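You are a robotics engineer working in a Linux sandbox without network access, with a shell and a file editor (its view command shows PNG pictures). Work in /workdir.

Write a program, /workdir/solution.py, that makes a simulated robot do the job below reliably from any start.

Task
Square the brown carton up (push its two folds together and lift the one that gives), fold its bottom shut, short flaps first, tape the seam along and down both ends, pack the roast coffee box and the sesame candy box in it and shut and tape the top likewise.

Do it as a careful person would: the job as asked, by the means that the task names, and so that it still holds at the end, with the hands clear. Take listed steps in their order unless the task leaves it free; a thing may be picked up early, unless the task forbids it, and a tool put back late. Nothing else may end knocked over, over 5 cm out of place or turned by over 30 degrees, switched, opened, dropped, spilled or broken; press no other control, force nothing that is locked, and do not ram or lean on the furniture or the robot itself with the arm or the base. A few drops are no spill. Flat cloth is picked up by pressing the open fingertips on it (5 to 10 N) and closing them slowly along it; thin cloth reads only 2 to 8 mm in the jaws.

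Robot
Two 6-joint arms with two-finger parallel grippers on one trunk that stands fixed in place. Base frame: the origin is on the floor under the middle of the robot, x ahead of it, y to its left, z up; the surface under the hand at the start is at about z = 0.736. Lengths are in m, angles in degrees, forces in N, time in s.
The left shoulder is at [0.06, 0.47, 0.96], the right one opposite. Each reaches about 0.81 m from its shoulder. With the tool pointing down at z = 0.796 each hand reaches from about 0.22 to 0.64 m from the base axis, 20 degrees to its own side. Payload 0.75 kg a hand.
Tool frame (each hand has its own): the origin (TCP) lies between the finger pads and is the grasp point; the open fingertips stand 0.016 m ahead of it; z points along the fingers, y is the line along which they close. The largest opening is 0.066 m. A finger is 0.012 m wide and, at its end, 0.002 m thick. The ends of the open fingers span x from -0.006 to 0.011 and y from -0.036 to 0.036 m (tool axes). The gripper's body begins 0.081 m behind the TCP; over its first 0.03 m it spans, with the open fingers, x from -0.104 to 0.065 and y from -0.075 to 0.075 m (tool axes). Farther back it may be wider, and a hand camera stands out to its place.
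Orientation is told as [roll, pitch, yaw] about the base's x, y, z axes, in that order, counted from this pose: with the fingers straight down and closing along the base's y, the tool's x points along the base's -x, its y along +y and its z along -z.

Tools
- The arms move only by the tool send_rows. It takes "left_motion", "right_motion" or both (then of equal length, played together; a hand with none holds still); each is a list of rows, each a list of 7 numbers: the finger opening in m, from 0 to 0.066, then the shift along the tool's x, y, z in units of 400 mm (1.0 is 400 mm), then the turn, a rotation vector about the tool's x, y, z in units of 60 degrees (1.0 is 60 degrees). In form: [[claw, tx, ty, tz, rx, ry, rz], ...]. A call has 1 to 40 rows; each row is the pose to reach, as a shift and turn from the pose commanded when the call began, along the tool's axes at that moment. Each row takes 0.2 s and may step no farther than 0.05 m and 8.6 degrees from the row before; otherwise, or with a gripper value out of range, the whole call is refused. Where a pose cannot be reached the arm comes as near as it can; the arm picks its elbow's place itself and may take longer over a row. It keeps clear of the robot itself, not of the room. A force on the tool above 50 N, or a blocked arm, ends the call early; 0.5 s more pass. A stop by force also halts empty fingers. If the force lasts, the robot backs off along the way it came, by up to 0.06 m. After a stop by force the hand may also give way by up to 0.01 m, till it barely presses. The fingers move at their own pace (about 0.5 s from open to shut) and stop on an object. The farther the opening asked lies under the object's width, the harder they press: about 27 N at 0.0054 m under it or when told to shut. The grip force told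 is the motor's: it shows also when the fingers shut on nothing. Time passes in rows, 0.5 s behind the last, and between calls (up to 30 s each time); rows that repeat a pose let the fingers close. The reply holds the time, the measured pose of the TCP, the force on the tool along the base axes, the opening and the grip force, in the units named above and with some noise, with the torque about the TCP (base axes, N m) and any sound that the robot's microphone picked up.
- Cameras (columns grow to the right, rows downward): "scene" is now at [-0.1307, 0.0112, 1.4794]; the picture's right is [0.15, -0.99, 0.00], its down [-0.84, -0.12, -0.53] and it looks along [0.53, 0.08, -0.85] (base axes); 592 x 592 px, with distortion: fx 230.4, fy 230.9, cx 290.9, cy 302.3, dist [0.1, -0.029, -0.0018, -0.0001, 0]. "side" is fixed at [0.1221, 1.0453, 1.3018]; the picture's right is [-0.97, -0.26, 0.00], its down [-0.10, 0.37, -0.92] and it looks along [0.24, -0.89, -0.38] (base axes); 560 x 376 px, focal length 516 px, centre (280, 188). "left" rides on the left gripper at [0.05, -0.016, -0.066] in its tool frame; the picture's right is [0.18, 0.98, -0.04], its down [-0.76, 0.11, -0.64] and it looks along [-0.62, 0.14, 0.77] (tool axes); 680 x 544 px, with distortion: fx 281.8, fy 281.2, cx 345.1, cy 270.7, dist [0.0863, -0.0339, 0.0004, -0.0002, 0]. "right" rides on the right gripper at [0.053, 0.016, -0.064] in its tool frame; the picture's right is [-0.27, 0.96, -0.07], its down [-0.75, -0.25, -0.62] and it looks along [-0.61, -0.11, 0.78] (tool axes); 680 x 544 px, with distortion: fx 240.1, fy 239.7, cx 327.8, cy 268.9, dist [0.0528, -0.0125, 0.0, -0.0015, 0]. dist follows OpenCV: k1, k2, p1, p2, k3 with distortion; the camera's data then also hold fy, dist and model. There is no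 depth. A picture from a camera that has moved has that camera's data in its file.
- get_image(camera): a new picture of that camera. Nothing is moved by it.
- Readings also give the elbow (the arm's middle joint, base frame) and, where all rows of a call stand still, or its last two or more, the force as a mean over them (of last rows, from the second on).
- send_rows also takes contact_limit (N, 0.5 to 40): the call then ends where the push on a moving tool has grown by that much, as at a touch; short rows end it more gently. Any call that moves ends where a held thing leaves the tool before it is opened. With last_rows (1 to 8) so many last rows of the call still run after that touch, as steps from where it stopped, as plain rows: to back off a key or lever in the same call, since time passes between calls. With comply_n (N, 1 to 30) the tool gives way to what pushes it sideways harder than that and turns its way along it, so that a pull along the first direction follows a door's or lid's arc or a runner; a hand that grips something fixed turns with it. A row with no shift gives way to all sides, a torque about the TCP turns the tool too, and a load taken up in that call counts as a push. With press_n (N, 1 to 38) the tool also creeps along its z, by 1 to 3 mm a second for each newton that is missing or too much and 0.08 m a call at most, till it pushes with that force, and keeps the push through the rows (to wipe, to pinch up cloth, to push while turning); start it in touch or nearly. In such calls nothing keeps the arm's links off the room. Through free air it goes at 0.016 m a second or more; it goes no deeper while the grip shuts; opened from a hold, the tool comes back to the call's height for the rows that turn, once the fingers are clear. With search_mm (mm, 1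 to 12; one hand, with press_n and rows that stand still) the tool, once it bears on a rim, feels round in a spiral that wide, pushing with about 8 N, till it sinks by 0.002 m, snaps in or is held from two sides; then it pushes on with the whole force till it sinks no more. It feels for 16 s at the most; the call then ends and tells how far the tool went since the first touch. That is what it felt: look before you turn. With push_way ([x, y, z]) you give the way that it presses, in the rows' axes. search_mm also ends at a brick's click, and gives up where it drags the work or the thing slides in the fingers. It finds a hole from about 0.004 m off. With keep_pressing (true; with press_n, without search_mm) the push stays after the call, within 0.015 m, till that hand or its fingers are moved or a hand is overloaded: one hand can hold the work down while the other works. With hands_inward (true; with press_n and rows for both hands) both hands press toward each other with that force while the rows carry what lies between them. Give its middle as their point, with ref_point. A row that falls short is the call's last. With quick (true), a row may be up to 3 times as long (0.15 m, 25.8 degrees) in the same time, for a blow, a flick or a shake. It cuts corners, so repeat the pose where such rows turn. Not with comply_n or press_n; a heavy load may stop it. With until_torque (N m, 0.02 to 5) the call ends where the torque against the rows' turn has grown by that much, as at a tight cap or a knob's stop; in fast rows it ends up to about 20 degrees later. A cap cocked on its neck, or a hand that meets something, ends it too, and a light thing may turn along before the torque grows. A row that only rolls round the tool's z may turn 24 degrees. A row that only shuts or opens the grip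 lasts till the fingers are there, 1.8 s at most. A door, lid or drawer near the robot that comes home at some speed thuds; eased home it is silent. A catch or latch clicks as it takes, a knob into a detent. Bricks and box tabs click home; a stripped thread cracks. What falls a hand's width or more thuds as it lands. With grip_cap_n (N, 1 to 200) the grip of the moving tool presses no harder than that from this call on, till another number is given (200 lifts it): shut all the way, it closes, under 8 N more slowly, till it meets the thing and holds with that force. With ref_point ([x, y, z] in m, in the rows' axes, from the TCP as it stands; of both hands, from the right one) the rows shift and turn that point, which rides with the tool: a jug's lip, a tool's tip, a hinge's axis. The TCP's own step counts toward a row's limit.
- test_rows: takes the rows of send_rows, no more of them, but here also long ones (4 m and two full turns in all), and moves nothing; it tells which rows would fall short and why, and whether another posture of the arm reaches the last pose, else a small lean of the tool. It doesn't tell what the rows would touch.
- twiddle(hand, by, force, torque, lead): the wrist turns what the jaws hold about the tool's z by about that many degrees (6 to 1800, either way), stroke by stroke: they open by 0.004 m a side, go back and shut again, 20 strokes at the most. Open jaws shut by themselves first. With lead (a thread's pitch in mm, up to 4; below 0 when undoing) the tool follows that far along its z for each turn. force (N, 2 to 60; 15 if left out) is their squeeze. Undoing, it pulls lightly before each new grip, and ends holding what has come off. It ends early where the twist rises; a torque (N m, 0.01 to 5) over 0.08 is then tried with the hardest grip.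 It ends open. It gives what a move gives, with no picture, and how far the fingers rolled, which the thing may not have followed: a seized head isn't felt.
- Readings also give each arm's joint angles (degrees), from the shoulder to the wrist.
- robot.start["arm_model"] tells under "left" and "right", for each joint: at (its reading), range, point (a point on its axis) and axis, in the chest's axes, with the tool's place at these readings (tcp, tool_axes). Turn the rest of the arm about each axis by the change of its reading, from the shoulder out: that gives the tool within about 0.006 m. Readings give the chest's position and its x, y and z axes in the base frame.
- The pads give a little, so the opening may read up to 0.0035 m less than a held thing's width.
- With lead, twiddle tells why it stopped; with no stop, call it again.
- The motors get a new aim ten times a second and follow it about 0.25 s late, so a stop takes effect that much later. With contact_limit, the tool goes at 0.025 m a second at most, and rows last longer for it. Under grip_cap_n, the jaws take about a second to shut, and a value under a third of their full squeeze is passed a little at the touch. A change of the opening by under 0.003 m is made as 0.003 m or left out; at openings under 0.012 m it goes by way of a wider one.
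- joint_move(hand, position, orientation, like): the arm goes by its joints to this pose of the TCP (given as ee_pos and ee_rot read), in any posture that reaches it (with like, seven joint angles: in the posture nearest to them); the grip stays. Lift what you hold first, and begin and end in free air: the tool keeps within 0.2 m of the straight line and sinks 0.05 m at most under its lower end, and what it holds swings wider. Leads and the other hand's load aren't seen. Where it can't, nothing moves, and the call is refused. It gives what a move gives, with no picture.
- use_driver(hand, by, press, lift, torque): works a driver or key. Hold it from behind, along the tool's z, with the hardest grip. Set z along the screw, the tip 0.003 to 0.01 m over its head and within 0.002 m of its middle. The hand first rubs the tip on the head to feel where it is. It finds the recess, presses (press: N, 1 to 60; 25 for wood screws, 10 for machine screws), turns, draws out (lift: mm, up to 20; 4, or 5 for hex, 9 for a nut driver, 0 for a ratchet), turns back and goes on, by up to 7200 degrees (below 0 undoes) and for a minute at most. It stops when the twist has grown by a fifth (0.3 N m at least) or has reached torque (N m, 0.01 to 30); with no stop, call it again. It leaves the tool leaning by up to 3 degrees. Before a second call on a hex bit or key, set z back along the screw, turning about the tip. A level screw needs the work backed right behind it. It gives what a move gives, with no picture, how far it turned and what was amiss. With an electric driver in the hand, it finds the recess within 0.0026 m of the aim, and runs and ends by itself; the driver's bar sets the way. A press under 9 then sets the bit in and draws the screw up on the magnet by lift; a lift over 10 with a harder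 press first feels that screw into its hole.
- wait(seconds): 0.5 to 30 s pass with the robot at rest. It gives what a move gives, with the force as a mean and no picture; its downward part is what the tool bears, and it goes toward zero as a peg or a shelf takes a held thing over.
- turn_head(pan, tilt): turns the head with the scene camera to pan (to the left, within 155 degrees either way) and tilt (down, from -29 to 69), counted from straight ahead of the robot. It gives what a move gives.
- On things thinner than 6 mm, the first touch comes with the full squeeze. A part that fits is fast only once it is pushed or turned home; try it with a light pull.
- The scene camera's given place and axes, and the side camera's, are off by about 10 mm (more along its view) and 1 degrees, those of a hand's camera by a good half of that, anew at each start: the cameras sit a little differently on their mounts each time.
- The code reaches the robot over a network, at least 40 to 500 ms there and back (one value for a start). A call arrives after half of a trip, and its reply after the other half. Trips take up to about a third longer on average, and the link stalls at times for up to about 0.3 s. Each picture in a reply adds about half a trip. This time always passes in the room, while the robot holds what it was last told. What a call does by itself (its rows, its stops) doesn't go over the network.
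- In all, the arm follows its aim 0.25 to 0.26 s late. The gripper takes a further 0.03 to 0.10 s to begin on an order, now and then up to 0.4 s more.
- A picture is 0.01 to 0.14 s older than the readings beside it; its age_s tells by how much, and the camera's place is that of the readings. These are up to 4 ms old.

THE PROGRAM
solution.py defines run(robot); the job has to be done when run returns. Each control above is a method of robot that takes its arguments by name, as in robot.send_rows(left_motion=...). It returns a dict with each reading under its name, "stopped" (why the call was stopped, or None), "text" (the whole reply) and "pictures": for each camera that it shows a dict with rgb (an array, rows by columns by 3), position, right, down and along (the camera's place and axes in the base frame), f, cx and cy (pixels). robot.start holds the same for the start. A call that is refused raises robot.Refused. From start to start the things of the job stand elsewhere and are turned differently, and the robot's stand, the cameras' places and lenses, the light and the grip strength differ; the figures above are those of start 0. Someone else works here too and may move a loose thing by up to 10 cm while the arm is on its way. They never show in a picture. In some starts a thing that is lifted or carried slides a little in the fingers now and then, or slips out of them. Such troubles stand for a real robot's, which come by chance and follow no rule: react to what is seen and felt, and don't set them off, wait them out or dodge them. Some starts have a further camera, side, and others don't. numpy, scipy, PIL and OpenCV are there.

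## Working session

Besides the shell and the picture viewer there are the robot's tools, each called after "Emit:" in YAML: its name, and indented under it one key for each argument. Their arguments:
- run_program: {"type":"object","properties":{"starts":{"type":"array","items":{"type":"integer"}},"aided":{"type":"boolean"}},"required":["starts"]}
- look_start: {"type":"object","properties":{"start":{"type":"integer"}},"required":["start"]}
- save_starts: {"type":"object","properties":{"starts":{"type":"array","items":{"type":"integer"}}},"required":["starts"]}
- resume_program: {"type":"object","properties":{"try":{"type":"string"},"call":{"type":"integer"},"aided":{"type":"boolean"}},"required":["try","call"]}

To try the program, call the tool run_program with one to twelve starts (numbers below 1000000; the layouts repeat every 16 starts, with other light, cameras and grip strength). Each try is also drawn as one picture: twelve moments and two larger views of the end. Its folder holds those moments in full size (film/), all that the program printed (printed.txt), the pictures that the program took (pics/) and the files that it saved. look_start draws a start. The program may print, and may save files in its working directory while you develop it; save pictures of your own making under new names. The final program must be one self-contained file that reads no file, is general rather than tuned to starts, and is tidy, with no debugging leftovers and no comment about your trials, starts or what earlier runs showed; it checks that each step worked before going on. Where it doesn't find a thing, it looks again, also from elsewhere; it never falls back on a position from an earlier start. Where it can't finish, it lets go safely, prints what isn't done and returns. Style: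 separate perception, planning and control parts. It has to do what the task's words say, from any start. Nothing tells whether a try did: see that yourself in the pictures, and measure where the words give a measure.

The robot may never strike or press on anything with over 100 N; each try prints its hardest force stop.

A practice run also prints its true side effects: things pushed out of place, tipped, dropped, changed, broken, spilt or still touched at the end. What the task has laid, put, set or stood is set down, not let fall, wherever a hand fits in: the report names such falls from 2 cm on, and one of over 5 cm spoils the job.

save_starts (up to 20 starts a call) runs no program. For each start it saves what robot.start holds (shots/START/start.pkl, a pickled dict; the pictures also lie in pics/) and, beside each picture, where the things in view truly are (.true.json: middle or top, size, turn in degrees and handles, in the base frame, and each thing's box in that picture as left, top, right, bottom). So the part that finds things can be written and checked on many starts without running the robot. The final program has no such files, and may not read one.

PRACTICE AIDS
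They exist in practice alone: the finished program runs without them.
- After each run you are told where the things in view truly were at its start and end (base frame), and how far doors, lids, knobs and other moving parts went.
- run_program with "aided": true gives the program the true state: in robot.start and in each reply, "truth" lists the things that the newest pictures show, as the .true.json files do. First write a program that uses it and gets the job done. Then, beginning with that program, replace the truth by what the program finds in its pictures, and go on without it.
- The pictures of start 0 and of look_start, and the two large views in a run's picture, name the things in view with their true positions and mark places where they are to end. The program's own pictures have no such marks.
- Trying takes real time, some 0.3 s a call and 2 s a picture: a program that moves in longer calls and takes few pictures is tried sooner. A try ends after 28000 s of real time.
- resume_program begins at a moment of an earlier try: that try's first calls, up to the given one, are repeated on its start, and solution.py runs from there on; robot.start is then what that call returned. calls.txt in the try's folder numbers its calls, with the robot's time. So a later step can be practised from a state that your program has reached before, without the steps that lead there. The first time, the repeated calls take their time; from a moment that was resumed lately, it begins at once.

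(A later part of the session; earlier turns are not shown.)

```bash
cd /workdir && cat dev/ctl.py && cat solution.py && cat dev/lib.py
```

```text
"""experimental control layer"""
import sys; sys.path.insert(0,'/workdir/src')
from a_geometry import *
import pickle
np.set_printoptions(precision=3,suppress=True,linewidth=200)
COMP=np.array([0.9,0.3,0.3,1.1,0.5,4])
SAG=np.array([.75,.165,.2,.8,.35,2.5]); F0=np.array([.25,.06,.28,.15,.1,.37]); F1=np.array([.1,.107,.11,.15,.05,0])
class Arm:
    def __init__(s,name,start,cal):
        s.name=name; s.kin=Kinematics(start['arm_model'][name],start['chest position'])
        s.trunk=cal['trunk']; s.off=cal[name]['off']; s.camfix=cal[name]['cam']
        s.sag=np.array([0,0.16,0.22,0.8,0.4,0]); s.fric=np.array([.2,.7,.5,.1,.1,.37]); s.way=np.zeros(6)
        s.read(start); s.cmd=s.kin.tool(s.q); s.qc=s.q.copy(); s.qa=s.q.copy(); s.grip=min(0.066,start[name+'_finger_gap']); s.bias=np.zeros(6); s.push=np.zeros(3)
    weight=0; com=np.zeros(3); point=np.zeros(3)
    def order(s,q,way,F):
        J=s.kin.jacobian(q); R=s.kin.tool(q)[:3,:3]; W=-s.weight*Z; own=s.kin.weight_torques(q); own[5]=0
        load=own+J.T@(np.r_[W,np.cross(R@s.com,W)]-np.r_[F,np.cross(R@s.point,F)])
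        return q-SAG*load+(F0+F1*abs(load))*way+s.bias
    def read(s,r):
        n=s.name; qr=np.delete(r[n+'_joint angles'],2); s.q=qr
        s.gap=r[n+'_finger_gap']; s.force=np.array(r[n+'_ft_force']); s.torque=np.array(r[n+'_ft_torque'])
    def true(s,q): return s.trunk@s.kin.tool(q+s.off)
    @property
    def pose(s): return s.true(s.q)
    @property
    def aim(s): return s.true(s.qa)
    def solve(s,T,near=None):
        q=s.kin.solve(inverse(s.trunk)@T,None if near is None else near+s.off)
        if q is None: raise Failure(f'{s.name} cannot reach {T[:3,3]} z={T[:3,2]}')
        return q-s.off
class Rig:
    def __init__(s,robot,cal,start=None):
        s.robot=robot; s.arms={h:Arm(h,start or robot.start,cal) for h in HANDS}; s.L=s.arms['left']; s.R=s.arms['right']; s.log=[]; s.n=0; s.truth=robot.start.get('truth')
    def save(s,name,**extra):
        pickle.dump((s.arms,s.n,extra),open(f'state_{name}.pkl','wb')); print('SAVED',name,'call',s.n)
    def load(s,f):
        s.arms,s.n,extra=pickle.load(open(f,'rb')); s.L=s.arms['left']; s.R=s.arms['right']; return extra
    def call(s,name,**kw):
        r=getattr(s.robot,name)(**kw); s.n+=1; s.truth=r.get('truth')
        if 'left_ee_pos' in r:
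            for a in s.arms.values(): a.read(r); s.log.append((s.n,a.name,a.qc.copy(),a.qa.copy(),a.q.copy(),a.way.copy(),a.force,a.torque))
            ex={k:v for k,v in r.items() if not k.startswith(('stopped in','left_','right_','chest','head','left joints','right joints')) and k not in('stops so far','text','time_s','truth','pictures') and v}
            if ex: print('  !',s.n,ex)
        return r
    def pic(s,*cams):
        return [s.call('get_image',camera=c)['pictures'][c] for c in cams]
    def wait(s,t=0.5): return s.call('wait',seconds=t)
    def thing(s,name):
        t=[t for t in s.truth if t['name']==name]; return t[0] if t else None
    def angles(s): return ' '.join(f"{''.join(w[0] for w in t['name'].split()[2:])}={t['now']:.0f}" for t in sorted(s.truth,key=lambda t:t['name']) if 'now' in t)
    def jump(s,h,T,near=None):
        a=s.arms[h]; q=a.solve(T,near); way=np.where(abs(q-a.qa)>0.05,np.sign(q-a.qa),a.way); qc=a.order(q,way,0*Z); C=a.kin.tool(qc)
        a.qa,a.qc,a.way,a.cmd=q,qc,way,C; a.push=np.zeros(3)
        return s.call('joint_move',hand=h,position=C[:3,3].tolist(),orientation=told_angles(C).tolist(),like=np.insert(qc,2,0).tolist())
    def play(s,paths,**kw):
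        """paths: hand -> list of (pose, grip), one per row"""
        n=max(len(p) for p in paths.values()); plan={}
        for h,p in paths.items():
            a=s.arms[h]; p=list(p)+[p[-1]]*(n-len(p)); q=a.qa; way=a.way; out=[]
            for T,g,F in p:
                q2=a.solve(T,q); way=np.clip(way+(q2-q)/0.15,-1,1); q=q2
                a.push=F; out.append((q,a.order(q,way,F),way,g))
            plan[h]=out
        for i in range(0,n,40):
            rows={}
            for h,out in plan.items():
                a=s.arms[h]; inv=inverse(a.cmd); R=[]
                for q,qc,way,g in out[i:i+40]:
                    C=a.kin.tool(qc); d=inv@C
                    R.append([float(g)]+(d[:3,3]/0.4).tolist()+(Rotation.from_matrix(d[:3,:3]).as_rotvec(degrees=True)/60).tolist())
                rows[h+'_motion']=R; a.qa,a.qc,a.way,a.cmd,a.grip=q,qc,way,C,g
            r=s.call('send_rows',**rows,**kw)
            if r['stopped']:
                for h in HANDS:
                    a=s.arms[h]; a.qa=a.q.copy(); a.qc=a.q.copy(); a.cmd=read_pose(r[h+'_ee_pos'],r[h+'_ee_rot']); a.push=np.zeros(3)
                return r
        return r
    def seg(s,A,B,speed=0.15,turn=25):
        return max(1,int(np.ceil(max(norm(B[:3,3]-A[:3,3])/(speed*0.2),norm(rotation_between(A,B))/(turn*0.2))-1e-6)))
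    def go(s,left=None,right=None,speed=0.12,turn=25,lg=None,rg=None,hold=0,lf=None,rf=None,**kw):
        W={h:(w if isinstance(w,list) else [w]) for h,w in(('left',left),('right',right)) if w is not None}
        G={'left':lg,'right':rg}; F={'left':lf,'right':rf}
        for h in HANDS:
            if (G[h] is not None or F[h] is not None) and h not in W: W[h]=[s.arms[h].aim]
        n=max(len(w) for w in W.values()); W={h:[s.arms[h].aim]+w+[w[-1]]*(n-len(w)) for h,w in W.items()}; P={h:[] for h in W}
        for i in range(n):
            k=max(s.seg(w[i],w[i+1],speed,turn) for w in W.values())
            for h,w in W.items(): P[h]+=[(blend(w[i],w[i+1],(j+1)/k),s.arms[h].grip if G[h] is None else G[h]) for j in range(k)]
        for h in P:
            f0=getattr(s.arms[h],'push',np.zeros(3)); f1=f0 if F[h] is None else np.array(F[h],float); m=max(1,int(norm(f1-f0)/3)); P[h]+=[P[h][-1]]*(m-len(P[h]))
            P[h]=[(T,g,f0+(f1-f0)*min(1,(i+1)/m)) for i,(T,g) in enumerate(P[h])]
        return s.play({h:p+[p[-1]]*hold for h,p in P.items()},**kw)
    def firm(s,left=None,right=None,most=8,again=0,**kw):
        """one call a waypoint, making up for the joints' give"""
        W={h:(w if isinstance(w,list) else [w]) for h,w in(('left',left),('right',right)) if w is not None}
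        for i in range(max(len(w) for w in W.values())+again):
            s.go(**{h:w[min(i,len(w)-1)] for h,w in W.items()},**kw)
            for h in W:
                a=s.arms[h]; b=a.bias+0.8*(a.qa-a.q); F=np.linalg.lstsq(a.kin.jacobian(a.q)[:3].T,b/COMP,rcond=None)[0]; a.bias=b*min(1,most/(norm(F)+1e-9))
    def sweep(s,h,Q,rate=6,speed=0.2):
        a=s.arms[h]; q0=a.qa; P=[]
        for q in Q:
            F=[a.true(q0+(q-q0)*i/10) for i in range(11)]; n=10*max(max(norm(rotation_between(A,B))/rate,norm((A-B)[:3,3])/(speed*.2)) for A,B in zip(F,F[1:])); n=int(max(n,abs(q-q0).max()/8))+1
            P+=[(a.true(q0+(q-q0)*(i+1)/n),a.grip,0*Z) for i in range(n)]; q0=q
        return s.play({h:P})
    def branch(s,h,W):
        a=s.arms[h]; sv=a.kin.limits; a.kin.limits=sv*0+[-999,999]; q=a.solve(W[0]); best=[]
        for q0 in(q,np.r_[q[:3],wrap(q[3]+180),-q[4],wrap(q[5]+180)]):
            Q=[a.solve(W[0],q0)]
            for A,B in zip(W,W[1:]):
                for i in range(12): Q.append(a.solve(blend(A,B,(i+1)/12),Q[-1]))
            Q=np.array(Q); best.append((min((Q-sv[:,0])[:,3:].min(),(sv[:,1]-Q)[:,3:].min()),Q[0].tolist()))
        a.kin.limits=sv; sys.stderr.write(f'{h} {[(round(m),np.round(q).tolist()) for m,q in best]}\n'); return np.array(max(best)[1])
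    def ease(s,*hands,keep=0):
        for h in hands or HANDS:
            a=s.arms[h]; a.push=a.push+np.linalg.lstsq(a.kin.jacobian(a.q)[:3].T,a.bias/COMP,rcond=None)[0]*keep; a.bias=np.zeros(6)
    def err(s): return ' '.join(f"{h[0]}e{((a.pose-a.aim)[:3,3]*1e3).round().astype(int)}" for h,a in s.arms.items())
    def tell(s,tag=''):
        print(tag,s.n,'|',' | '.join(f"{h[0]} p{a.pose[:3,3]} e{((a.pose-a.aim)[:3,3]*1e3).round(0)} F{a.force.round(0)} g{a.gap*1e3:.1f}" for h,a in s.arms.items()),'|',s.angles())
def tip(p,z,x=None,y=None): return frame(p,z,x,y)@shift(0,0,-0.016)

def begin(robot,k=1,state=None):
    g=Rig(robot,pickle.load(open(f'/workdir/dev/cal{k}.pkl','rb')),pickle.load(open(f'/workdir/shots/{k}/start.pkl','rb')))
    g.x=g.load('/workdir/runs/'+state) if state else {}
    import atexit; atexit.register(lambda:pickle.dump(g.log,open('log.pkl','wb')))
    return g
def brief(t): return t and (t['centre'],t['yaw'],t.get('tilt'))
def campose(p):
    R=np.c_[p['right'],p['down'],p['along']]; u,_,v=np.linalg.svd(R); return pose(p['position'],u@v)
def shot(g,h,name):
    """picture with true camera pose saved"""
    p=g.pic(h)[0]; a=g.arms[h]; T=a.pose@a.camfix
    p=dict(p,position=T[:3,3],right=T[:3,0],down=T[:3,1],along=T[:3,2],tool=a.pose,truth=g.truth)
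    pickle.dump(p,open(f'shot_{name}.pkl','wb')); cv2.imwrite(f'shot_{name}.png',p['rgb'][:,:,::-1]); return p
def look(g,h,cam,target,up,name=None,v=(-0.3,0,1)):
    a=g.arms[h]; R=frame((0,0,0),np.array(target)-cam,x=np.array(up,float))@frame((0,0,0),v,x=X).T
    T=shift(*cam)@R@shift(-0.052,0.016 if h=='left' else -0.016,0.065); g.jump(h,T)
    if name: return shot(g,h,name)
def scene(g,name,cam='scene'):
    p=g.pic(cam)[0]; pickle.dump(dict(p,truth=g.truth),open(f'shot_{name}.pkl','wb')); cv2.imwrite(f'shot_{name}.png',p['rgb'][:,:,::-1]); return p
def gunrel(g,H,tag=''):
    """H: tool pose in gun frame"""
    g.pic('scene'); t=g.thing('red tape gun')
    if not t: g.pic('right'); t=g.thing('red tape gun')
    I=H@inverse(g.R.pose); c=apply(I,t['centre'])-[0,0,0.029]; h=apply(I,t['handles'][0])-[-0.094,-0.017,0.029]
    print(tag,g.n,'gun dev centre',(c*1e3).round(0),'handle',(h*1e3).round(0),'tilt',t['tilt'],'F',g.R.force.round(1),'T',g.R.torque.round(2),'gap',round(g.R.gap*1e3,1),'dq',(g.R.q-g.R.qa).round(1))
def standing(g,zt=0.7427):
    """upside-down carton from truth: frame at centre on table (x along front wall), theta, corners"""
    g.pic('scene'); t=g.thing('brown carton'); w=g.thing('brown carton left wall') or g.thing('brown carton right wall'); th=w['now']
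    F=shift(*t['centre'][:2],zt)@turn_z(t['yaw'])@shift(0,0.002); e=0.15*np.array([cos(th),sin(th),0])
    return F@shift(*e/2),th,apply(F,[-0.11*X,0.11*X,0.11*X+e,-0.11*X+e])
def flap(g,name):
    """hinge frame: x inward, z up"""
    t=g.thing('brown carton '+name+' flap'); a=unit(t['axis']); p=np.array(t['pivot']); p=p+a*((t['centre']-p)@a)
    return frame(p,Z,x=np.cross(a,Z))
def onflap(F,ang,r,out=0.006,y=0): return apply(F@turn_y(ang),(-out,y,r))
def truth(k):
    import json,glob
    return {t['name']:t for f in sorted(glob.glob(f'/workdir/shots/{k}/pics/*.true.json')) for t in json.load(open(f))['things']}
import sys; sys.path.insert(0,'/workdir/dev')
from steps import *
def run(robot):
    g=begin(robot,1)
    C=shift(0.3551,-0.0093,zt)@turn_z(-108.6)@shift(0.075)
    G=shift(0.40,0.04,zt)@turn_z(-100)@shift(0.075)
    for name,to in(('sesame candy box',(0.36,0.47)),('roast coffee box',(0.5,0.42))):
        t=truth(1)[name]; d=turn_z(t['yaw'])[:3,0]; d*=np.sign(d@(np.array(t['centre'])-g.L.kin.shoulder))
        T=frame(t['centre']+Z*0.006,d*(0.8 if 'coff' in name else 0)-Z,x=-d); up=shift(0,0,0.07)
        g.jump('left',T@shift(0,0,-0.08)); g.go(T,speed=0.08); g.go(lg=0,hold=5,grip_cap_n=10)
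        U=shift(*to)@shift(*-T[:2,3])@T
        g.go([shift(-0.02,0.02,0.07)@T,up@U,U]); g.go(lg=0.066,hold=2); g.go(U@shift(0,0,-0.08),grip_cap_n=200)
    def press(C,s,z): return C@tip((s*0.12,0,z),(-s*0.35,0,-1),x=s*X)
    g.jump('left',press(C,-1,0.1)); g.jump('right',press(C,1,0.08))
    g.go([press(c,-1,z) for c,z in((C,0.009),(G,0.009),(G,0.05))],[press(c,1,z) for c,z in((C,0.013),(G,0.013),(G,0.05))],speed=0.06)
    st(g,'flat'); t=g.thing('brown carton'); C=shift(*t['centre'][:2],zt)@turn_z(t['yaw'])
    if t['yaw']<-107: C=G@shift(-0.075)
    open2(g,C); g.save('pressed',C=C); stand2(g)
    if 10<g.thing('brown carton left wall')['now']<80: return
    S=shift(0.37,0,zt+0.1775)@turn_z(-25)
    shut(g,S); g.save('held',S=S)
"""loads src/* into one namespace, with true file names in tracebacks"""
import glob as _g,pickle,json,sys,time
for _f in sorted(_g.glob('/workdir/src/[a-z]_*.py')): exec(compile(open(_f).read(),_f,'exec'))
np.set_printoptions(precision=3,suppress=True,linewidth=200)
def truth(k):
    return {t['name']:t for j in(k%16,k%16+16) for f in sorted(_g.glob(f'/workdir/shots/{j}/pics/*.true.json')) for t in json.load(open(f))['things']}
def start(k): return pickle.load(open(f'/workdir/shots/{k}/start.pkl','rb'))
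def draw(view,shapes,zoom=3,pad=25,box=None):
    im=cv2.resize((view.rgb[...,::-1]*170).clip(0,255).astype(np.uint8),None,fx=zoom,fy=zoom,interpolation=cv2.INTER_CUBIC); A=[]
    for solids in shapes:
        m,n=view.outline(solids); P=view.project(marked_points(solids,m)); A.append(P); e=view.edges(solids,2.5)
        for p in P: cv2.circle(im,tuple(((p+.5)*zoom).astype(int).tolist()),1,(255,0,0),-1)
        for p in e.pixels: cv2.circle(im,tuple(((p+.5)*zoom).astype(int).tolist()),1,(0,255,0),-1)
    A=np.vstack(A+[np.zeros((0,2))])
    if box is None and not len(A): return im
    x0,y0,x1,y1=(np.array(box if box is not None else np.r_[A.min(0)-pad,A.max(0)+pad]).clip(0)*zoom).astype(int); return im[y0:y1,x0:x1]
def sheet(T,cols,w,h,out='/tmp/m.png',names=None):
    R=[]
    for i,t in enumerate(T):
        s=min(w/t.shape[1],h/t.shape[0]); t=cv2.resize(t,(max(1,int(t.shape[1]*s)),max(1,int(t.shape[0]*s))),interpolation=cv2.INTER_AREA); t=np.pad(t,((0,h-t.shape[0]),(0,w-t.shape[1]),(0,0)))
        if names: cv2.putText(t,str(names[i]),(3,14),0,.5,(0,0,255))
        R.append(t)
    while len(R)%cols: R.append(R[0]*0)
    cv2.imwrite(out,np.vstack([np.hstack(R[i:i+cols]) for i in range(0,len(R),cols)]))
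```

```bash
cd /workdir && wc dev/steps.py && sed -n 1,400p dev/steps.py
```

```text
  194   651 15617 dev/steps.py
from ctl import *
zt=0.7427
def st(g,tag): scene(g,tag); print(tag,g.n,g.angles(),brief(g.thing('brown carton')),g.L.force.round().astype(int),g.R.force.round().astype(int),g.err())
def lean(S,p,a,b,x): return S@tip(p,(-np.tan(np.radians(a)),-np.tan(np.radians(b)),-1),x=x)@shift(-0.0025)
def pinch(S,th,s,p,y=0.01): return S@shift(s*0.11)@turn_z(th-90)@frame((s*0.002,y,0.087),(0,-sin(p),-cos(p)),x=-Y)
def lying(C,th): return C@shift(0.075*cos(th),0,0.004+0.075*sin(th))@turn_x(90)
def open_up(g,C):
    u=C[:3,0]
    def K(s,x,z,t): return C@tip((x,0,z),(-s*sin(t),0,-cos(t)),x=-Y)@shift(-0.0025)
    def A(th,d=0,t=38): return K(1,0.11+0.15*cos(th)+0.0016+d,0.004+0.15*sin(th)-0.0012+0.0025*sin(th),t)
    g.jump('left',K(-1,-0.13,0.06,38)); g.jump('right',K(1,0.28,0.06,38))
    g.go(K(-1,-0.125,0.003,38),A(2,0.012),speed=0.06,lg=0,rg=0)
    g.go(K(-1,-0.1116,0.003,38),A(2),speed=0.03)
    g.go(lf=5*u,rf=-5*u); g.go(right=shift(0,0,0.02)@A(2),speed=0.03)
    for F in(11,14,17,20,24):
        g.go(lf=F*u,rf=-F*u)
        if g.thing('brown carton back wall')['now']<176: break
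    g.go(K(-1,-0.1116,0.004,44),[A(t) for t in(20,30,40)],speed=0.04,lf=6*u,rf=-6*u)
    g.go(right=[A(th,0,45) for th in(50,60,70,80,88)],speed=0.06,lf=1*u,rf=-1*u); g.go(rf=-6*Z)
    g.go([K(-1,-0.14,0.01,44),K(-1,-0.2,0.15,60)],speed=0.12,lf=0*u,lg=0.045); st(g,'pressed')
    T=pinch(lying(C,88),88,-1,28)
    g.jump('left',shift(0,0.1,0.03)@T@shift(0,0,-0.08)); g.go([T@shift(0,0,-0.08),T],speed=0.1); g.go(lg=0,hold=2)
    g.go([pinch(lying(C,t),t,-1,28) for t in(80,72)],[A(t,0,45) for t in(80,72)],rf=0*Z,speed=0.05)
    g.go(right=shift(0,-0.08,0.04)@g.R.aim); st(g,'roff'); T=pinch(lying(C,72),72,1,38)
    g.jump('right',shift(0,-0.1,0.03)@T@shift(0,0,-0.08)); g.go(right=[T@shift(0,0,-0.08),T],speed=0.1,rg=0.045); g.go(rg=0,hold=2); st(g,'pinched')
def stand_up(g,C,x=0.37,yaw=-25):
    def both(W,p=(28,38),**k): g.go([pinch(S,th,-1,p[0]) for S,th in W],[pinch(S,th,1,p[1]) for S,th in W],**k)
    A=lying(C,72); B=shift(0.355,0,zt+0.127)@turn_z(-80)
    both([(shift(0,0,z)@blend(A,B,f),72) for f,z in((0.05,0.03),(0.3,0.055),(0.6,0.05),(0.85,0.035),(1,0.015))],speed=0.1); both([(B,72)],speed=0.04); st(g,'down')
    g.go(rg=0.014,hold=2); both([(B,72)],(28,-25)); g.go(rg=0,hold=2); p=(28,-25); up=shift(0,0,0.006)
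    E=shift(x,0,zt+0.127); st(g,'pivot')
    both([(up@B,72),(up@E@turn_z(-75),100),(up@E@turn_z(-72),126)],p); g.wait(15); st(g,'over')
    both([(up@E@turn_z(-50),105),(up@E@turn_z(yaw),90),(E@turn_z(yaw),90)],p,speed=0.08); st(g,'yawed'); g.save('yawed')
    g.go(lg=0.04,rg=0.04,hold=3); st(g,'free')
    return E@turn_z(yaw)
def fold(g,S):
    """S at long hinge height; both short flaps pinched"""
    def Ls(a,r,v=0.0): return lean(S,(-0.112+0.034+r*sin(a)-0.003*cos(a),v,-0.004+r*cos(a)+0.003*sin(a)),0,12,-Y)
    def Rs(a,r,v=-0.01): return lean(S,(0.112-r*sin(a)+0.004*cos(a),v,-0.004+r*cos(a)+0.004*sin(a)),20+a/20,-45+a/4,-Y)
    g.go(rg=0.03,hold=1); g.go(right=shift(0,0,0.06)@g.R.aim); g.go(right=shift(0,0,0.05)@Rs(-15,0.05),rg=0)
    g.firm(right=[Rs(a,0.05-a/7500) for a in(-15,10,30,50,70,90,105,112)],speed=0.05); st(g,'far')
    g.go(lg=0.02,hold=1); g.go(Ls(-10,0.045),lg=0.066,speed=0.05)
    g.firm([Ls(a,0.045) for a in(10,30,50,70,90,100)],speed=0.05); st(g,'shorts'); g.save('shorts',S=S)
def fold2(g,S):
    def Rs(a,r,v=-0.01): return lean(S,(0.112-r*sin(a)+0.004*cos(a),v,-0.004+r*cos(a)+0.004*sin(a)),20+a/20,-45+a/4,-Y)
    g.firm(lean(S,(0,0.015,-0.011),0,16,-Y),speed=0.03,again=1); st(g,'centred'); g.ease('right')
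    g.go(right=[Rs(95,0.035),shift(0,0,0.03)@Rs(85,0.02),lean(S,(0.14,-0.04,0.09),15,-45,-Y),lean(S,(0.1,-0.16,0.09),10,-55,-Y)],speed=0.08); st(g,'taken')
    def Rl(b,r=0.058): return lean(S,(0.015,-0.077+r*sin(b)-0.005*cos(b),r*cos(b)+0.007*sin(b)),0,-55,-Y)
    g.go(right=[Rl(-65,0.08),Rl(-45),Rl(-25)],speed=0.06); g.firm(g.L.aim,[Rl(-12),Rl(-2)],speed=0.04,most=6); g.save('wedged',S=S)
def fold3(g,S):
    def Rl(b,r=0.058): return lean(S,(0.03,-0.077+0.005+r*sin(b)-0.005*cos(b),r*cos(b)+0.007*sin(b)),0,-55+b/9,-Y)
    W=g.L.aim; v=S[:3,1]
    g.go(W,Rl(6),lf=-2*v,rf=2*v-2*Z)
    g.firm(W,[Rl(b) for b in(12,20,30,45,60)],speed=0.04,most=6); st(g,'long60')
    g.firm(W,[Rl(75,0.055),Rl(90,0.052)],speed=0.04,most=6,lf=0*Z,rf=-4*Z); st(g,'long90')
    g.ease(keep=1); g.go(lf=0*Z,rf=-14*Z); st(g,'eased')
    g.go([lean(S,(0,0.02,0.04),0,16,-Y),lean(S,(-0.04,0.04,0.1),-10,22,-Y)],lg=0.04,speed=0.08); st(g,'leftout'); g.save('one',S=S)
    def Ll(b,r): return lean(S,(-0.05,0.077+0.004-r*sin(b)+0.002*cos(b)-0.033,r*cos(b)+0.005*sin(b)),-35,0,-X)
    g.go(shift(0,0,0.05)@Ll(-20,0.055),lg=0.066,turn=35); g.go(Ll(-20,0.055))
    g.firm([Ll(b,0.055) for b in(-2,8,18,30,45)],speed=0.05,most=7); st(g,'second45')
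    g.firm([Ll(60,0.052),Ll(75,0.048),Ll(90,0.044)],speed=0.05,most=9); st(g,'second90'); g.ease(keep=1); g.go(lf=-22*Z); st(g,'both')
    g.go(right=shift(0,-0.1,0.05)@g.R.aim,rf=0*Z); st(g,'held')
ROLLER=np.array([0.1405,-0.051,0.029]); RR=0.0122
def gun(p,d,phi):
    d=unit(d); return frame(p,np.cross(Z,d),x=-(cos(phi)*Z+sin(phi)*d))@shift(*-ROLLER)
def turn_over(g,C,F=10):
    """C: frame on the table under the centre"""
    v=C[:3,1]
    def J(s,a,z=0.09,out=0):
        if s<0: return C@frame((0,-0.079-out,z-0.003),Y,x=-Z)@turn_y(28)@shift(0.003,0,-0.016)
        return C@shift(0,0,z)@turn_y(a)@frame((0,s*(0.079+out),0),-s*Y,x=-s*X)@shift(-0.001,0,-0.016)
    for h,s in(('left',1),('right',-1)):
        T=J(s,0,0.17,0.05); g.jump(h,T,g.branch(h,[T,J(s,0),J(s,45,.162),J(s,90,.155),J(s,135,.162),J(s,180)]))
    def both(W,**k): g.go([J(1,*w) for w in W],[J(-1,*w) for w in W],**k)
    both([(0,0.092,0.03),(0,0.092)],lg=0.05,rg=0,speed=0.07); st(g,'touch')
    g.go(lf=-F*v,rf=F*v); st(g,'clamp'); g.save('clamp',C=C)
    both([(0,0.115),(20,0.15),(45,0.162),(90,0.155)],speed=0.08); st(g,'a90')
    both([(135,0.162),(160,0.15),(180,0.11)],speed=0.08); st(g,'a180')
    both([(180,0.086)],speed=0.03); st(g,'set'); g.go(lf=0*v,rf=0*v); both([(180,0.09,0.03),(180,0.15,0.05)],speed=0.05); st(g,'turned'); g.save('turned',C=C)
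def splay(g,C):
    def P(s,a,up=0): return C@shift(-s*0.04,s*0.077,0.1025+up)@turn_x(-s*a)@frame((0,0,0.06),(s*sin(16),0,-cos(16)),x=-X)
    g.go(shift(0,0,0.1)@g.L.aim,shift(0,0,0.1)@g.R.aim,lg=0.04,rg=0.04)
    g.jump('left',shift(0,0.06,0)@P(1,0,0.07)); g.jump('right',shift(0,-0.06,0)@P(-1,0,0.07))
    g.go([P(1,0,0.05),P(1,0)],[P(-1,0,0.05),P(-1,0)],speed=0.08); g.go(lg=0,rg=0,hold=2); st(g,'pinched')
    g.go([P(1,a/3) for a in(25,50,78)],[P(-1,a) for a in(25,50,78)],speed=0.08); st(g,'bent'); g.wait(8); st(g,'waited')
    g.go([P(1,a/3) for a in(60,42)],[P(-1,a) for a in(60,42)],speed=0.08); g.go(lg=0.03,rg=0.03,hold=2)
    g.go(g.L.aim@shift(0,0,-0.07),g.R.aim@shift(0,0,-0.1)); st(g,'splayed')
def pack(g,C,name,u,B):
    t=truth(1)[name]; h=t['size'][2]; w=t['size'][1]; print(t['size'])
    H=frame((-0.022,0,h-0.006),(-sin(15),0,-cos(15)),x=X); up=lambda z:shift(0,0,z)
    g.go(lg=0.066); g.jump('left',up(0.12)@B@H); g.go(B@H,speed=0.1); g.go(lg=0,hold=5,grip_cap_n=10); print(g.L.gap); g.go(up(0.2)@B@H)
    def D(u,z,v=0): return C@shift(u,v,0.008+z)@turn_z(90)@H
    g.jump('left',D(0,0.2,0.08)); g.go(D(0,0.19)); st(g,'above'); shot(g,'left','above'+name[0]); g.go([D(0,0.06),D(u,0.05),D(u,0)],speed=0.06); st(g,'in'+name[0]); print(g.thing(name))
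    g.go(lg=min(0.066,w+0.012),hold=2); g.go(lg=g.L.grip,grip_cap_n=200); g.go([D(u,0.035),D(0,0.05),D(0,0.19)],speed=0.08); shot(g,'left','out'+name[0]); g.go(D(0,0.2,0.08))
def take_gun(g,N):
    R=g.R; t=42; H=frame((-0.044,-0.0175,0.022),(sin(t),0,-cos(t)),x=X); T=N@H
    g.go(rg=0.05); g.jump('right',shift(0,0,0.05)@T@shift(0,0,-0.1),near=np.array([0,20,130,160,28,7.]))
    g.go(right=[T@shift(0,0,-0.06),T],speed=0.07); g.go(rg=0,hold=4)
    R.weight=4.1; R.com=apply(inverse(H),(0.005,0,0.027)); R.point=apply(inverse(H),ROLLER)
    g.go(right=shift(0,0,0.03)@T,speed=0.04)
    q0=R.qa.copy(); g.sweep('right',[np.r_[q0[0],-10,130,q0[3:]],np.r_[q0[0],-20,100,34,59,-49]]); gunrel(g,H,'qm')
    H=inverse(shift(.002-.035,-.001,.029)@turn_y(7.3)@shift(.035,0,-.029))@H; R.point=apply(inverse(H),ROLLER); return H
def tape(g,S,H,end=58,down=0.046):
    u=S[:3,0]; R=g.R; P=lambda x,z,phi:S@gun((x,0.003,z),-X,phi)@H
    def at(): return apply(inverse(S)@R.pose,R.point)
    e=0.114+RR
    g.go(right=[shift(-0.03,-0.1,0)@P(0.145,-0.02,0),P(0.145,-down,0)],speed=0.1); g.go(right=P(e,-down,0),speed=0.04); g.go(rf=-6*u)
    for z in(-0.035,-0.02,0): g.go(right=P(e,z,0),speed=0.03)
    for a in(25,50,75):
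        g.go(right=P(0.114+RR*cos(a),0.002+RR*sin(a),0),rf=-6*(cos(a)*u+sin(a)*Z),speed=0.03)
    g.go(right=P(0.105,RR,0),rf=-8*Z); st(g,'edge')
    g.go(right=P(0.06,RR,0),speed=0.03); g.go(right=P(0.02,RR,5),speed=0.03,rf=-12*Z)
    g.go(lf=0*Z); g.go(shift(0,0,0.03)@g.L.aim); st(g,'lifted')
    A=lambda z:lean(S,(-0.02,0.06,z),0,42,Y)
    g.go(S@shift(0,0.13,0.02)@inverse(S)@g.L.aim,lg=0); g.jump('left',A(0.05)@shift(0,0,-0.03)); g.go([A(0.02),A(0.003)],speed=0.06); g.go(lf=-25*Z)
    for x,phi in((-0.03,25),(-0.08,45),(-0.11,end)): g.go(right=P(x,RR,phi),speed=0.04,rf=-6*Z)
    g.go(right=P(-e,0.004,end),rf=-2*Z,speed=0.03); g.go(right=P(-e,-0.004,end),rf=4*u,speed=0.03)
    for z in(-0.02,-0.035,-down): g.go(right=P(-e,z,end),rf=6*u,speed=0.03)
    st(g,'down')
    for phi in(45,40,35,30):
        r=g.go(right=P(-e,-down,phi),rf=4*u,speed=0.03)
        if 'snap' in (r.get('heard') or ''): break
    g.go(right=[P(-0.15,-down+0.01,phi),P(-0.16,0.04,phi)],rf=0*u,speed=0.05); g.go(right=shift(0,-0.25,0.05)@R.aim); st(g,'away')
def side(S,b,s,L,u=0.06,head=12):
    """right finger's lower side on the right long flap's edge, s from the tip"""
    E=(u,-0.077+0.0765*sin(b)-0.002*cos(b),0.0765*cos(b)+0.002*sin(b))
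    return S@shift(*E)@turn_z(head)@frame((0,0,0),(0,sin(L),-cos(L)),y=-X)@shift(-0.008-0.3125*max(s,0),0,s-0.016)
def face(S,b,r,L,u=0.06,head=12):
    E=(u,-0.077+r*sin(b)-0.002*cos(b),r*cos(b)+0.002*sin(b))
    return S@shift(*E)@turn_z(head)@frame((0,0,0),(0,sin(L),-cos(L)),y=-X)@shift(-0.008 if L+b>90 else 0.003,0,-0.016)
def shut(g,S,splayed=False):
    u,v=S[:3,0],S[:3,1]
    def Ls(a,r,v=0.008): return lean(S,(-0.112+r*sin(a)-0.003*cos(a),v,-0.004+r*cos(a)+0.003*sin(a)),-min(26,a/2+5),10,-Y)@shift(0,-0.033)
    def Rs(a,r,v=-0.015): return lean(S,(0.112-r*sin(a)+0.003*cos(a),v,-0.004+r*cos(a)+0.003*sin(a)),24,-45+a/4,-Y)@shift(0,-0.026)
    g.go(lf=-10*Z)
    if splayed:
        g.go(rg=0); g.jump('right',shift(0,0,0.06)@face(S,-50,0.14,75)); g.go(right=[face(S,-70,0.1,75),face(S,-55,0.066,75),face(S,-35,0.064,75)],speed=0.08)
        g.firm(g.L.aim,[face(S,b,0.064,75) for b in(-20,-5,8)],speed=0.05,most=5); g.ease(); g.go(right=[face(S,-25,0.07,75),face(S,-20,0.12,65)]); st(g,'unsplayed')
    g.go(right=shift(0,0,0.06)@Rs(-15,0.055),rg=0.05); g.go(right=Rs(-12,0.055))
    g.firm(right=[Rs(a,0.055-a/9000) for a in(10,30,50,70,86,99)],speed=0.05,again=1); st(g,'far'); g.ease('right',keep=1)
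    g.go(lf=0*Z); g.go(lg=0.02,hold=1); g.go(Ls(-10,0.055),lg=0.066,speed=0.05)
    g.firm([Ls(a,0.055-a/12000) for a in(10,30,50,70,90,100)],g.R.aim,speed=0.05); st(g,'shorts')
    W=lean(S,(0.048,0.017,-0.008),-24,10,-Y)@shift(0,0.033); g.firm([Ls(98,0.075),W],g.R.aim,speed=0.04,again=1); st(g,'centred'); g.ease('right'); g.save('centred',S=S)
    shut2(g,S)
def cage(S,b,r,d,u=0.015,head=9):
    E=(u,-0.077+r*sin(b)-0.002*cos(b),r*cos(b)+0.002*sin(b))
    return S@shift(*E)@frame((0,0,0),(0,cos(d),-sin(d)),x=-X)@turn_y(head)@shift(-0.001,-0.034,-0.016)
def shut2(g,S):
    u,v=S[:3,0],S[:3,1]; W=lean(S,(0.048,0.017,-0.008),-24,16,-Y)@shift(0,0.033)
    g.go(right=[shift(0,0,0.05)@g.R.aim,lean(S,(0.14,-0.04,0.11),15,-45,-Y)],rf=0*Z,speed=0.08); g.go(W,[shift(0,0,0.08)@cage(S,-50,0.1,35,u=0.08),cage(S,-40,0.085,12)],rg=0.066,turn=35); st(g,'taken')
    g.firm(W,[cage(S,*w) for w in((-15,.068,6),(0,.067,8),(12,.065,19),(25,.063,32))],speed=0.05,most=7); st(g,'long25')
    g.firm(W,[cage(S,*w) for w in((38,.061,42),(50,.058,48))],speed=0.05,most=7); st(g,'long50')
    g.firm(W,[cage(S,*w) for w in((63,.052,48),(76,.046,46),(90,.043,44))],speed=0.05,most=7,rf=-5*Z); st(g,'long90')
    g.ease(); g.go(rf=-26*Z); g.go(right=[cage(S,90,0.033,33),cage(S,90,0.024,24)],speed=0.04); st(g,'eased')
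    g.go([lean(S,(0,0.02,0.04),0,16,-Y),lean(S,(-0.02,0.04,0.11),-10,22,-Y)],lg=0.04,speed=0.08); g.save('one',S=S)
    def Ll(b,r,u=0): return lean(S,(u,0.077+0.004-r*sin(b)+0.002*cos(b)-0.033,r*cos(b)+0.005*sin(b)),-35,0,-X)
    g.go(shift(0,0,0.05)@Ll(-25,0.06),lg=0.066,turn=35); g.go(Ll(-25,0.064))
    g.firm([Ll(b,0.064) for b in(-2,8,18,30,45)],speed=0.05,most=7); st(g,'second45')
    g.firm([Ll(60,0.058),Ll(75,0.05),Ll(90,0.046)],speed=0.05,most=9); st(g,'second90'); g.ease(); g.go(lf=-14*Z); g.go(Ll(90,0.046,-0.06),speed=0.04); g.go(lf=-28*Z); st(g,'both')
    g.go(rf=0*Z); g.go(right=shift(0,-0.1,0.05)@g.R.aim); st(g,'held')

def pinch2(S,th,s,p,y=0.0,z=0.107): return S@shift(s*0.11)@turn_z(th-90)@frame((s*0.002,y,z),(0,-sin(p),-cos(p)),x=-Y)
def open2(g,C):
    u=C[:3,0]
    def K(s,x,z,t): return C@tip((x,0,z),(-s*sin(t),0,-cos(t)),x=-Y)@shift(-0.0025)
    def A(th,d=0,t=38): return K(1,0.11+0.15*cos(th)+0.0016+d,0.004+0.15*sin(th)-0.0012+0.0025*sin(th),t)
    g.jump('left',K(-1,-0.13,0.06,38)); g.jump('right',K(1,0.28,0.06,38))
    g.go(K(-1,-0.125,0.003,38),A(2,0.012),speed=0.06,lg=0,rg=0)
    g.go(K(-1,-0.1116,0.003,38),A(2),speed=0.03)
    g.go(lf=5*u,rf=-5*u); g.go(right=shift(0,0,0.02)@A(2),speed=0.03)
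    for F in(11,14,17,20,24):
        g.go(lf=F*u,rf=-F*u); print(F,g.err(),g.angles())
        if g.thing('brown carton back wall')['now']<176: break
    g.go(K(-1,-0.1116,0.004,44),[A(t) for t in(20,30,40)],speed=0.04,lf=6*u,rf=-6*u); st(g,'th40')
    g.go(right=[A(th,0,45) for th in(50,60,70,80,88)],speed=0.06,lf=1*u,rf=-1*u); st(g,'th88'); g.go(rf=-6*Z)
    g.go([K(-1,-0.14,0.01,44),K(-1,-0.2,0.15,60)],speed=0.12,lf=0*u,lg=0.05); st(g,'pressed')
def stand2(g):
    t=g.thing('brown carton'); C=shift(*t['centre'][:2],zt)@turn_z(t['yaw']); th=g.thing('brown carton left wall')['now']
    if th<10: C,th=shift(.4,.04,zt)@turn_z(-100),90
    H=lambda S,th:pinch2(S,th,-1,38,0.018); T=H(lying(C,th),th)
    g.jump('left',shift(0,0.08,0.03)@T@shift(0,0,-0.06)); g.go([T@shift(0,0,-0.06),T],speed=0.08); g.go(lg=0,hold=2); st(g,'lpinch')
    g.go(rf=0*Z); g.go(right=[shift(*C[:3,0]*0.04)@shift(0,0,0.01)@g.R.aim,shift(*C[:3,0]*0.13)@shift(0,0,0.1)@g.R.aim],speed=0.06); st(g,'roff')
    E=shift(0.37,0,zt+0.127); B=H(E@turn_z(-35),55)
    for f,z in((0.1,0.02),(0.3,0.04),(0.5,0.045),(0.7,0.04),(0.9,0.025),(1,0.012)): g.go(shift(0,0,z)@blend(T,B,f),speed=0.08); st(g,f'up{int(f*10)}')
    g.go(B,speed=0.04); st(g,'stood'); g.save('stood')
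    S,th,P=standing(g); S=S@shift(0,0,0.127)
    if th<10: S,th=E@turn_z(-35),55
    G=lambda S,th:pinch2(S,th,1,-25,0.01,0.103); T=G(S,th)
    g.go(rg=0.05); g.jump('right',shift(0,-0.06,0)@T@shift(0,0,-0.06)); g.go(right=[T@shift(0,0,-0.06),T]); g.go(rg=0,hold=2); st(g,'pinched')
    def both(W,**k): g.go([H(*w) for w in W],[G(*w) for w in W],**k)
    U=shift(0,0,0.004)@E
    both([(U@turn_z(-60),100),(U@turn_z(-85),125),(U@turn_z(-95),148)],speed=0.08); st(g,'over'); g.wait(15)
    both([(U@turn_z(-85),125),(U@turn_z(-60),100),(U@turn_z(-25),90),(E@turn_z(-25),90)],speed=0.08); st(g,'yawed')
    g.go(lg=0.02,hold=1); g.go(pinch(E@turn_z(-25),90,-1,12)); g.go(lg=0,rg=0.04,hold=2); g.go(right=shift(0,0,0.06)@g.R.aim); st(g,'square'); g.save('square')
```

```bash
cd /workdir && cat dev/t_spot.py dev/mkcal.py dev/dry.py && cat runs/041_start1/solution.py runs/052_start1/solution.py && cat runs/004_start1/solution.py | head -50; ls runs/004_start1 | head -20; cat dev/mont.py
```

```text
from lib import *
T=[]
for k in range(32):
    t=truth(k); p=start(k)['pictures']['scene']; v=View(p,told_camera(p)); v.hide(np.zeros((0,4))); t0=time.time()
    c=t['brown carton inside']; zt=c.get('top',c.get('centre'))[2]-0.0785
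    F=[fit([v],lambda a:flat_shape(placed(a)),g,(.02,.02,.015,5)) for g in spot_flat_carton(v,.74)]; D=[slot_darkness(v,placed(f.values)) for f in F]; f=F[np.argmax(D)]; z=f.values[2]
    o=f"{k} cart {wrap(f.values[3]-c['yaw']):.0f} dz{(z-zt)*1e3:.0f} s{f.support:.2f} {max(D):.2f}/{min(D):.2f}"; S=[flat_shape(placed(f.values))]
    sh=lambda a:gun_shape(placed(a)); g=fit([v],sh,settle(v,sh,spot_gun(v,z),(.01,.01,0,5)),(.02,.02,0,5),4); S.append(sh(g.values)); x=t.get('red tape gun')
    o+=f" | gun s{g.support:.2f} "+(f"{((g.values[:2]-x['centre'][:2])*1e3).round()} {wrap(g.values[3]-x['yaw']):.0f}" if x else str(g.values))
    for n in BOX_SIZES:
        sh=lambda a:box_shape(placed(a),a[4:]); vt=v.votes()*(1-v.silhouette(S[0]+S[1])); b=fit([v],sh,settle(v,sh,spot_box(v,z,n,S[0]+S[1]),(.01,.01,0,15,0,0,0),vt),(.02,.02,0,10,.007,.003,.003),4); S.append(sh(b.values)); x=t[n]
        o+=f" | s{b.support:.2f} {((b.values[:2]-x['centre'][:2])*1e3).round()} {wrap(b.values[3]-x['yaw'],180):.0f} {((b.values[4:]-x['size'])*1e3).round()}"
    print(o.replace('.]',']').replace('. ',' '),f'{time.time()-t0:.1f}s'); T.append(draw(v,S,2,10))
sheet(T[:12],3,600,280)
from calstudy import *
sys.path.insert(0,'/workdir/src'); import a_geometry as G
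for d,k in(('../runs/004_start1',1),('../runs/004_start13',13)):
  s,log=pickle.load(open(d+'/cal.pkl','rb')); x,sd,o,Rc=pickle.load(open(d+'/ba.pkl','rb'))
  K={h:G.Kinematics(s['arm_model'][h],s['chest position']) for h in G.HANDS}; dat=[]; M={}
  for h in G.HANDS:
    p0=s['pictures'][h]; M[h]=G.inverse(G.read_pose(s[h+'_ee_pos'],s[h+'_ee_rot']))@G.pose(p0['position'],axes(p0)); print(vars(K[h]).__repr__()[-140:])
  for l,xx,ss in zip(log,x,sd):
    h=l['h']; p=l['r']['pictures'][h]; q=K[h].solve(G.pose(p['position'],axes(p))@G.inverse(M[h]),l['qc']); m=moved(p,xx)
    dat.append((h,q,G.pose(m['position'],axes(m)),0.12*D/max(ss[3:].max(),0.12*D)))
  def cal(v): return dict(trunk=G.shift(0,0,.96)@G.twist(np.r_[v[:3]*1e-3,v[3:6]])@G.shift(0,0,-.96),**{h:dict(off=u[:6],cam=M[h]@G.twist(np.r_[u[6:9]*1e-3,u[9:]])) for h,u in(('left',v[6:18]),('right',v[18:30]))})
  def res(v):
    c=cal(v); out=[]
    for h,q,T,w in dat:
        C=c['trunk']@K[h].tool(q+c[h]['off'])@c[h]['cam']; out+=list(w*(C-T)[:3,3]*1e3)+list(w*5*G.rotation_between(C,T))
    return np.r_[out,v*np.r_[[.02]*6,([.05]*6+[.02]*3+[.15]*3)*2]]
  r=least_squares(res,np.zeros(30),loss='soft_l1'); print(r.x.round(2),r.fun.std())
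  pickle.dump(cal(r.x),open(f'cal{k}.pkl','wb'))
"""dry run of an experiment: only checks reach"""
import sys,os,json; sys.path.insert(0,'/workdir/dev')
import ctl,runpy,pickle,builtins
from ctl import *
k=int(sys.argv[1]) if len(sys.argv)>1 else 1
S=pickle.load(open(f'/workdir/shots/{k}/start.pkl','rb')); S['truth']=json.load(open(f'/workdir/shots/{k}/pics/000_scene.true.json'))['things']
def call(s,name,**kw):
    s.n+=1
    for a in s.arms.values(): a.q=a.qa.copy()
    for h in HANDS:
        if h+'_motion' in kw:
            R=np.array([[0]*7]+kw[h+'_motion']); P=[twist(np.r_[r[1:4]*.4,r[4:]*60]) for r in R]
            for A,B in zip(P,P[1:]):
                if norm((A-B)[:3,3])>0.05 or norm(rotation_between(A,B))>8.6: import traceback; sys.stderr.write(f'STEP too long call {s.n} {h} {norm((A-B)[:3,3]):.3f} {norm(rotation_between(A,B)):.1f} '+str([(os.path.basename(f.filename),f.lineno) for f in traceback.extract_stack()[1:-3]])+'\n')
    return dict(S,stopped=None)
Rig.call=call
class R: start=S
os.makedirs('/tmp/dry',exist_ok=True); os.chdir('/tmp/dry'); sys.stdout=open(os.devnull,'w')
runpy.run_path('/workdir/solution.py')['run'](R); sys.stderr.write('dry ok\n')
import sys; sys.path.insert(0,'/workdir/dev')
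from steps import *
def run(robot):
    g=begin(robot,1,'040_start1/state_cut.pkl'); N=g.x['N']; H=g.x['H']; S=g.x['S']; u=S[:3,0]; R=g.R
    T=N@frame((-0.044,-0.0175,0.022),(sin(42),0,-cos(42)),x=X)
    g.go(lf=0*Z); g.go(shift(0,0.05,0.05)@g.L.aim)
    q0=R.solve(shift(0,0,0.04)@T,np.array([0,20,130,160,28,7.])); q1=np.r_[q0[0],-10,130,q0[3:]]; qm=np.r_[q0[0],-20,100,34,59,-49]
    g.sweep('right',[qm,q1,q0]); gunrel(g,H,'back'); g.go(right=T,speed=0.03); R.weight=0; R.point=0*Z; g.go(right=T,hold=1); gunrel(g,H,'down'); g.go(rg=0.05,hold=2); g.go(right=T@shift(0,0,-0.09)); gunrel(g,H,'free'); print(g.thing('red tape gun'))
    g.save('back',S=S)
    turn_over(g,shift(0.378,0.007,zt)@turn_z(-24))
import sys; sys.path.insert(0,'/workdir/dev')
from steps import *
def run(robot):
    g=begin(robot,1,'050_start1/state_centred.pkl'); S=shift(-0.002,0.004,0)@g.x['S']@turn_z(-1)
    shut2(g,S); g.save('held',S=S)
    if g.thing('brown carton back top flap')['now']<80: return
    H=take_gun(g,shift(0.491,-0.409,zt)@turn_z(13)); g.save('gun',S=S,H=H)
    tape(g,S,H); g.save('cut',S=S,H=H)
import sys; sys.path.insert(0,'/workdir/dev')
from kin import *
import pickle
def run(robot):
    s=robot.start; rng=np.random.default_rng(0); log=[]
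    t=[t for t in s['truth'] if t['name']=='brown carton'][0]
    c=np.array(t['centre'])+Rz(t['yaw'])@[0.075,0,0]
    park={'left':(0.35,0.5,1.05),'right':(0.35,-0.6,1.05)}
    for h in park: robot.joint_move(hand=h,position=list(park[h]),orientation=[0,0,0])
    for h in('right','left'):
        pic=s['pictures'][h]; Rt=rpy2R(s[h+'_ee_rot']); cp=Rt.T@(pic['position']-np.array(s[h+'_ee_pos']))
        n=0
        while n<28:
            cam=c+rng.uniform([-0.1,-0.3,0.17],[0.15,0.3,0.38])
            xd=Rz(rng.uniform(-110,110))@unit((SH[h]-c)*[1,1,0])-0.3*Z
            R=frame(c-cam,x=xd)@frame([-0.35,0,1],x=X).T; p=cam-R@cp
            q=ik(h,p,R)
            if q is None or (q<LIM[:,0]+8).any() or (q>LIM[:,1]-5).any() or q[2]<25 or p[2]<0.87 or abs(q[3])>110 or (p-R[:,2]*0.2)[0]>0.55: continue
            try: r=robot.joint_move(hand=h,position=list(p),orientation=list(R2rpy(R)),like=q7(q))
            except robot.Refused as e: print('refused',e); continue
            robot.wait(seconds=0.5)
            r=robot.get_image(camera=h); n+=1
            log.append(dict(h=h,qc=q,r=r))
        robot.joint_move(hand=h,position=list(park[h]),orientation=[0,0,0],like=q7(ik(h,park[h],R0)))
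    pickle.dump((s,log),open('cal.pkl','wb'))
ba.pkl
cal.pkl
calls.txt
film
film.png
pics
printed.txt
solution.py
#!/usr/bin/env python3
"""mont.py out cols width files... (suffix :r = rotate 180, :x0,y0,x1,y1 = crop)"""
import sys,cv2,numpy as np,os
out,cols,w=sys.argv[1],int(sys.argv[2]),int(sys.argv[3]); T=[]
crop=os.environ.get('CROP')
for f in sys.argv[4:]:
    parts=f.split(':'); im=cv2.imread(parts[0])
    if crop and len(parts)==1: parts.append(crop)
    for o in parts[1:]:
        if o=='r': im=im[::-1,::-1]
        elif o: x0,y0,x1,y1=map(int,o.split(',')); im=im[y0:y1,x0:x1]
    s=w/im.shape[1]; im=cv2.resize(im,(w,int(im.shape[0]*s)),interpolation=cv2.INTER_CUBIC if s>1 else cv2.INTER_AREA)
    cv2.putText(im,os.path.basename(parts[0])[:-4],(3,14),0,0.5,(0,0,255),1); T.append(im)
h=max(t.shape[0] for t in T); T=[np.pad(t,((0,h-t.shape[0]),(0,0),(0,0))) for t in T]
while len(T)%cols: T.append(T[0]*0)
cv2.imwrite(out,np.vstack([np.hstack(T[i:i+cols]) for i in range(0,len(T),cols)]))
```

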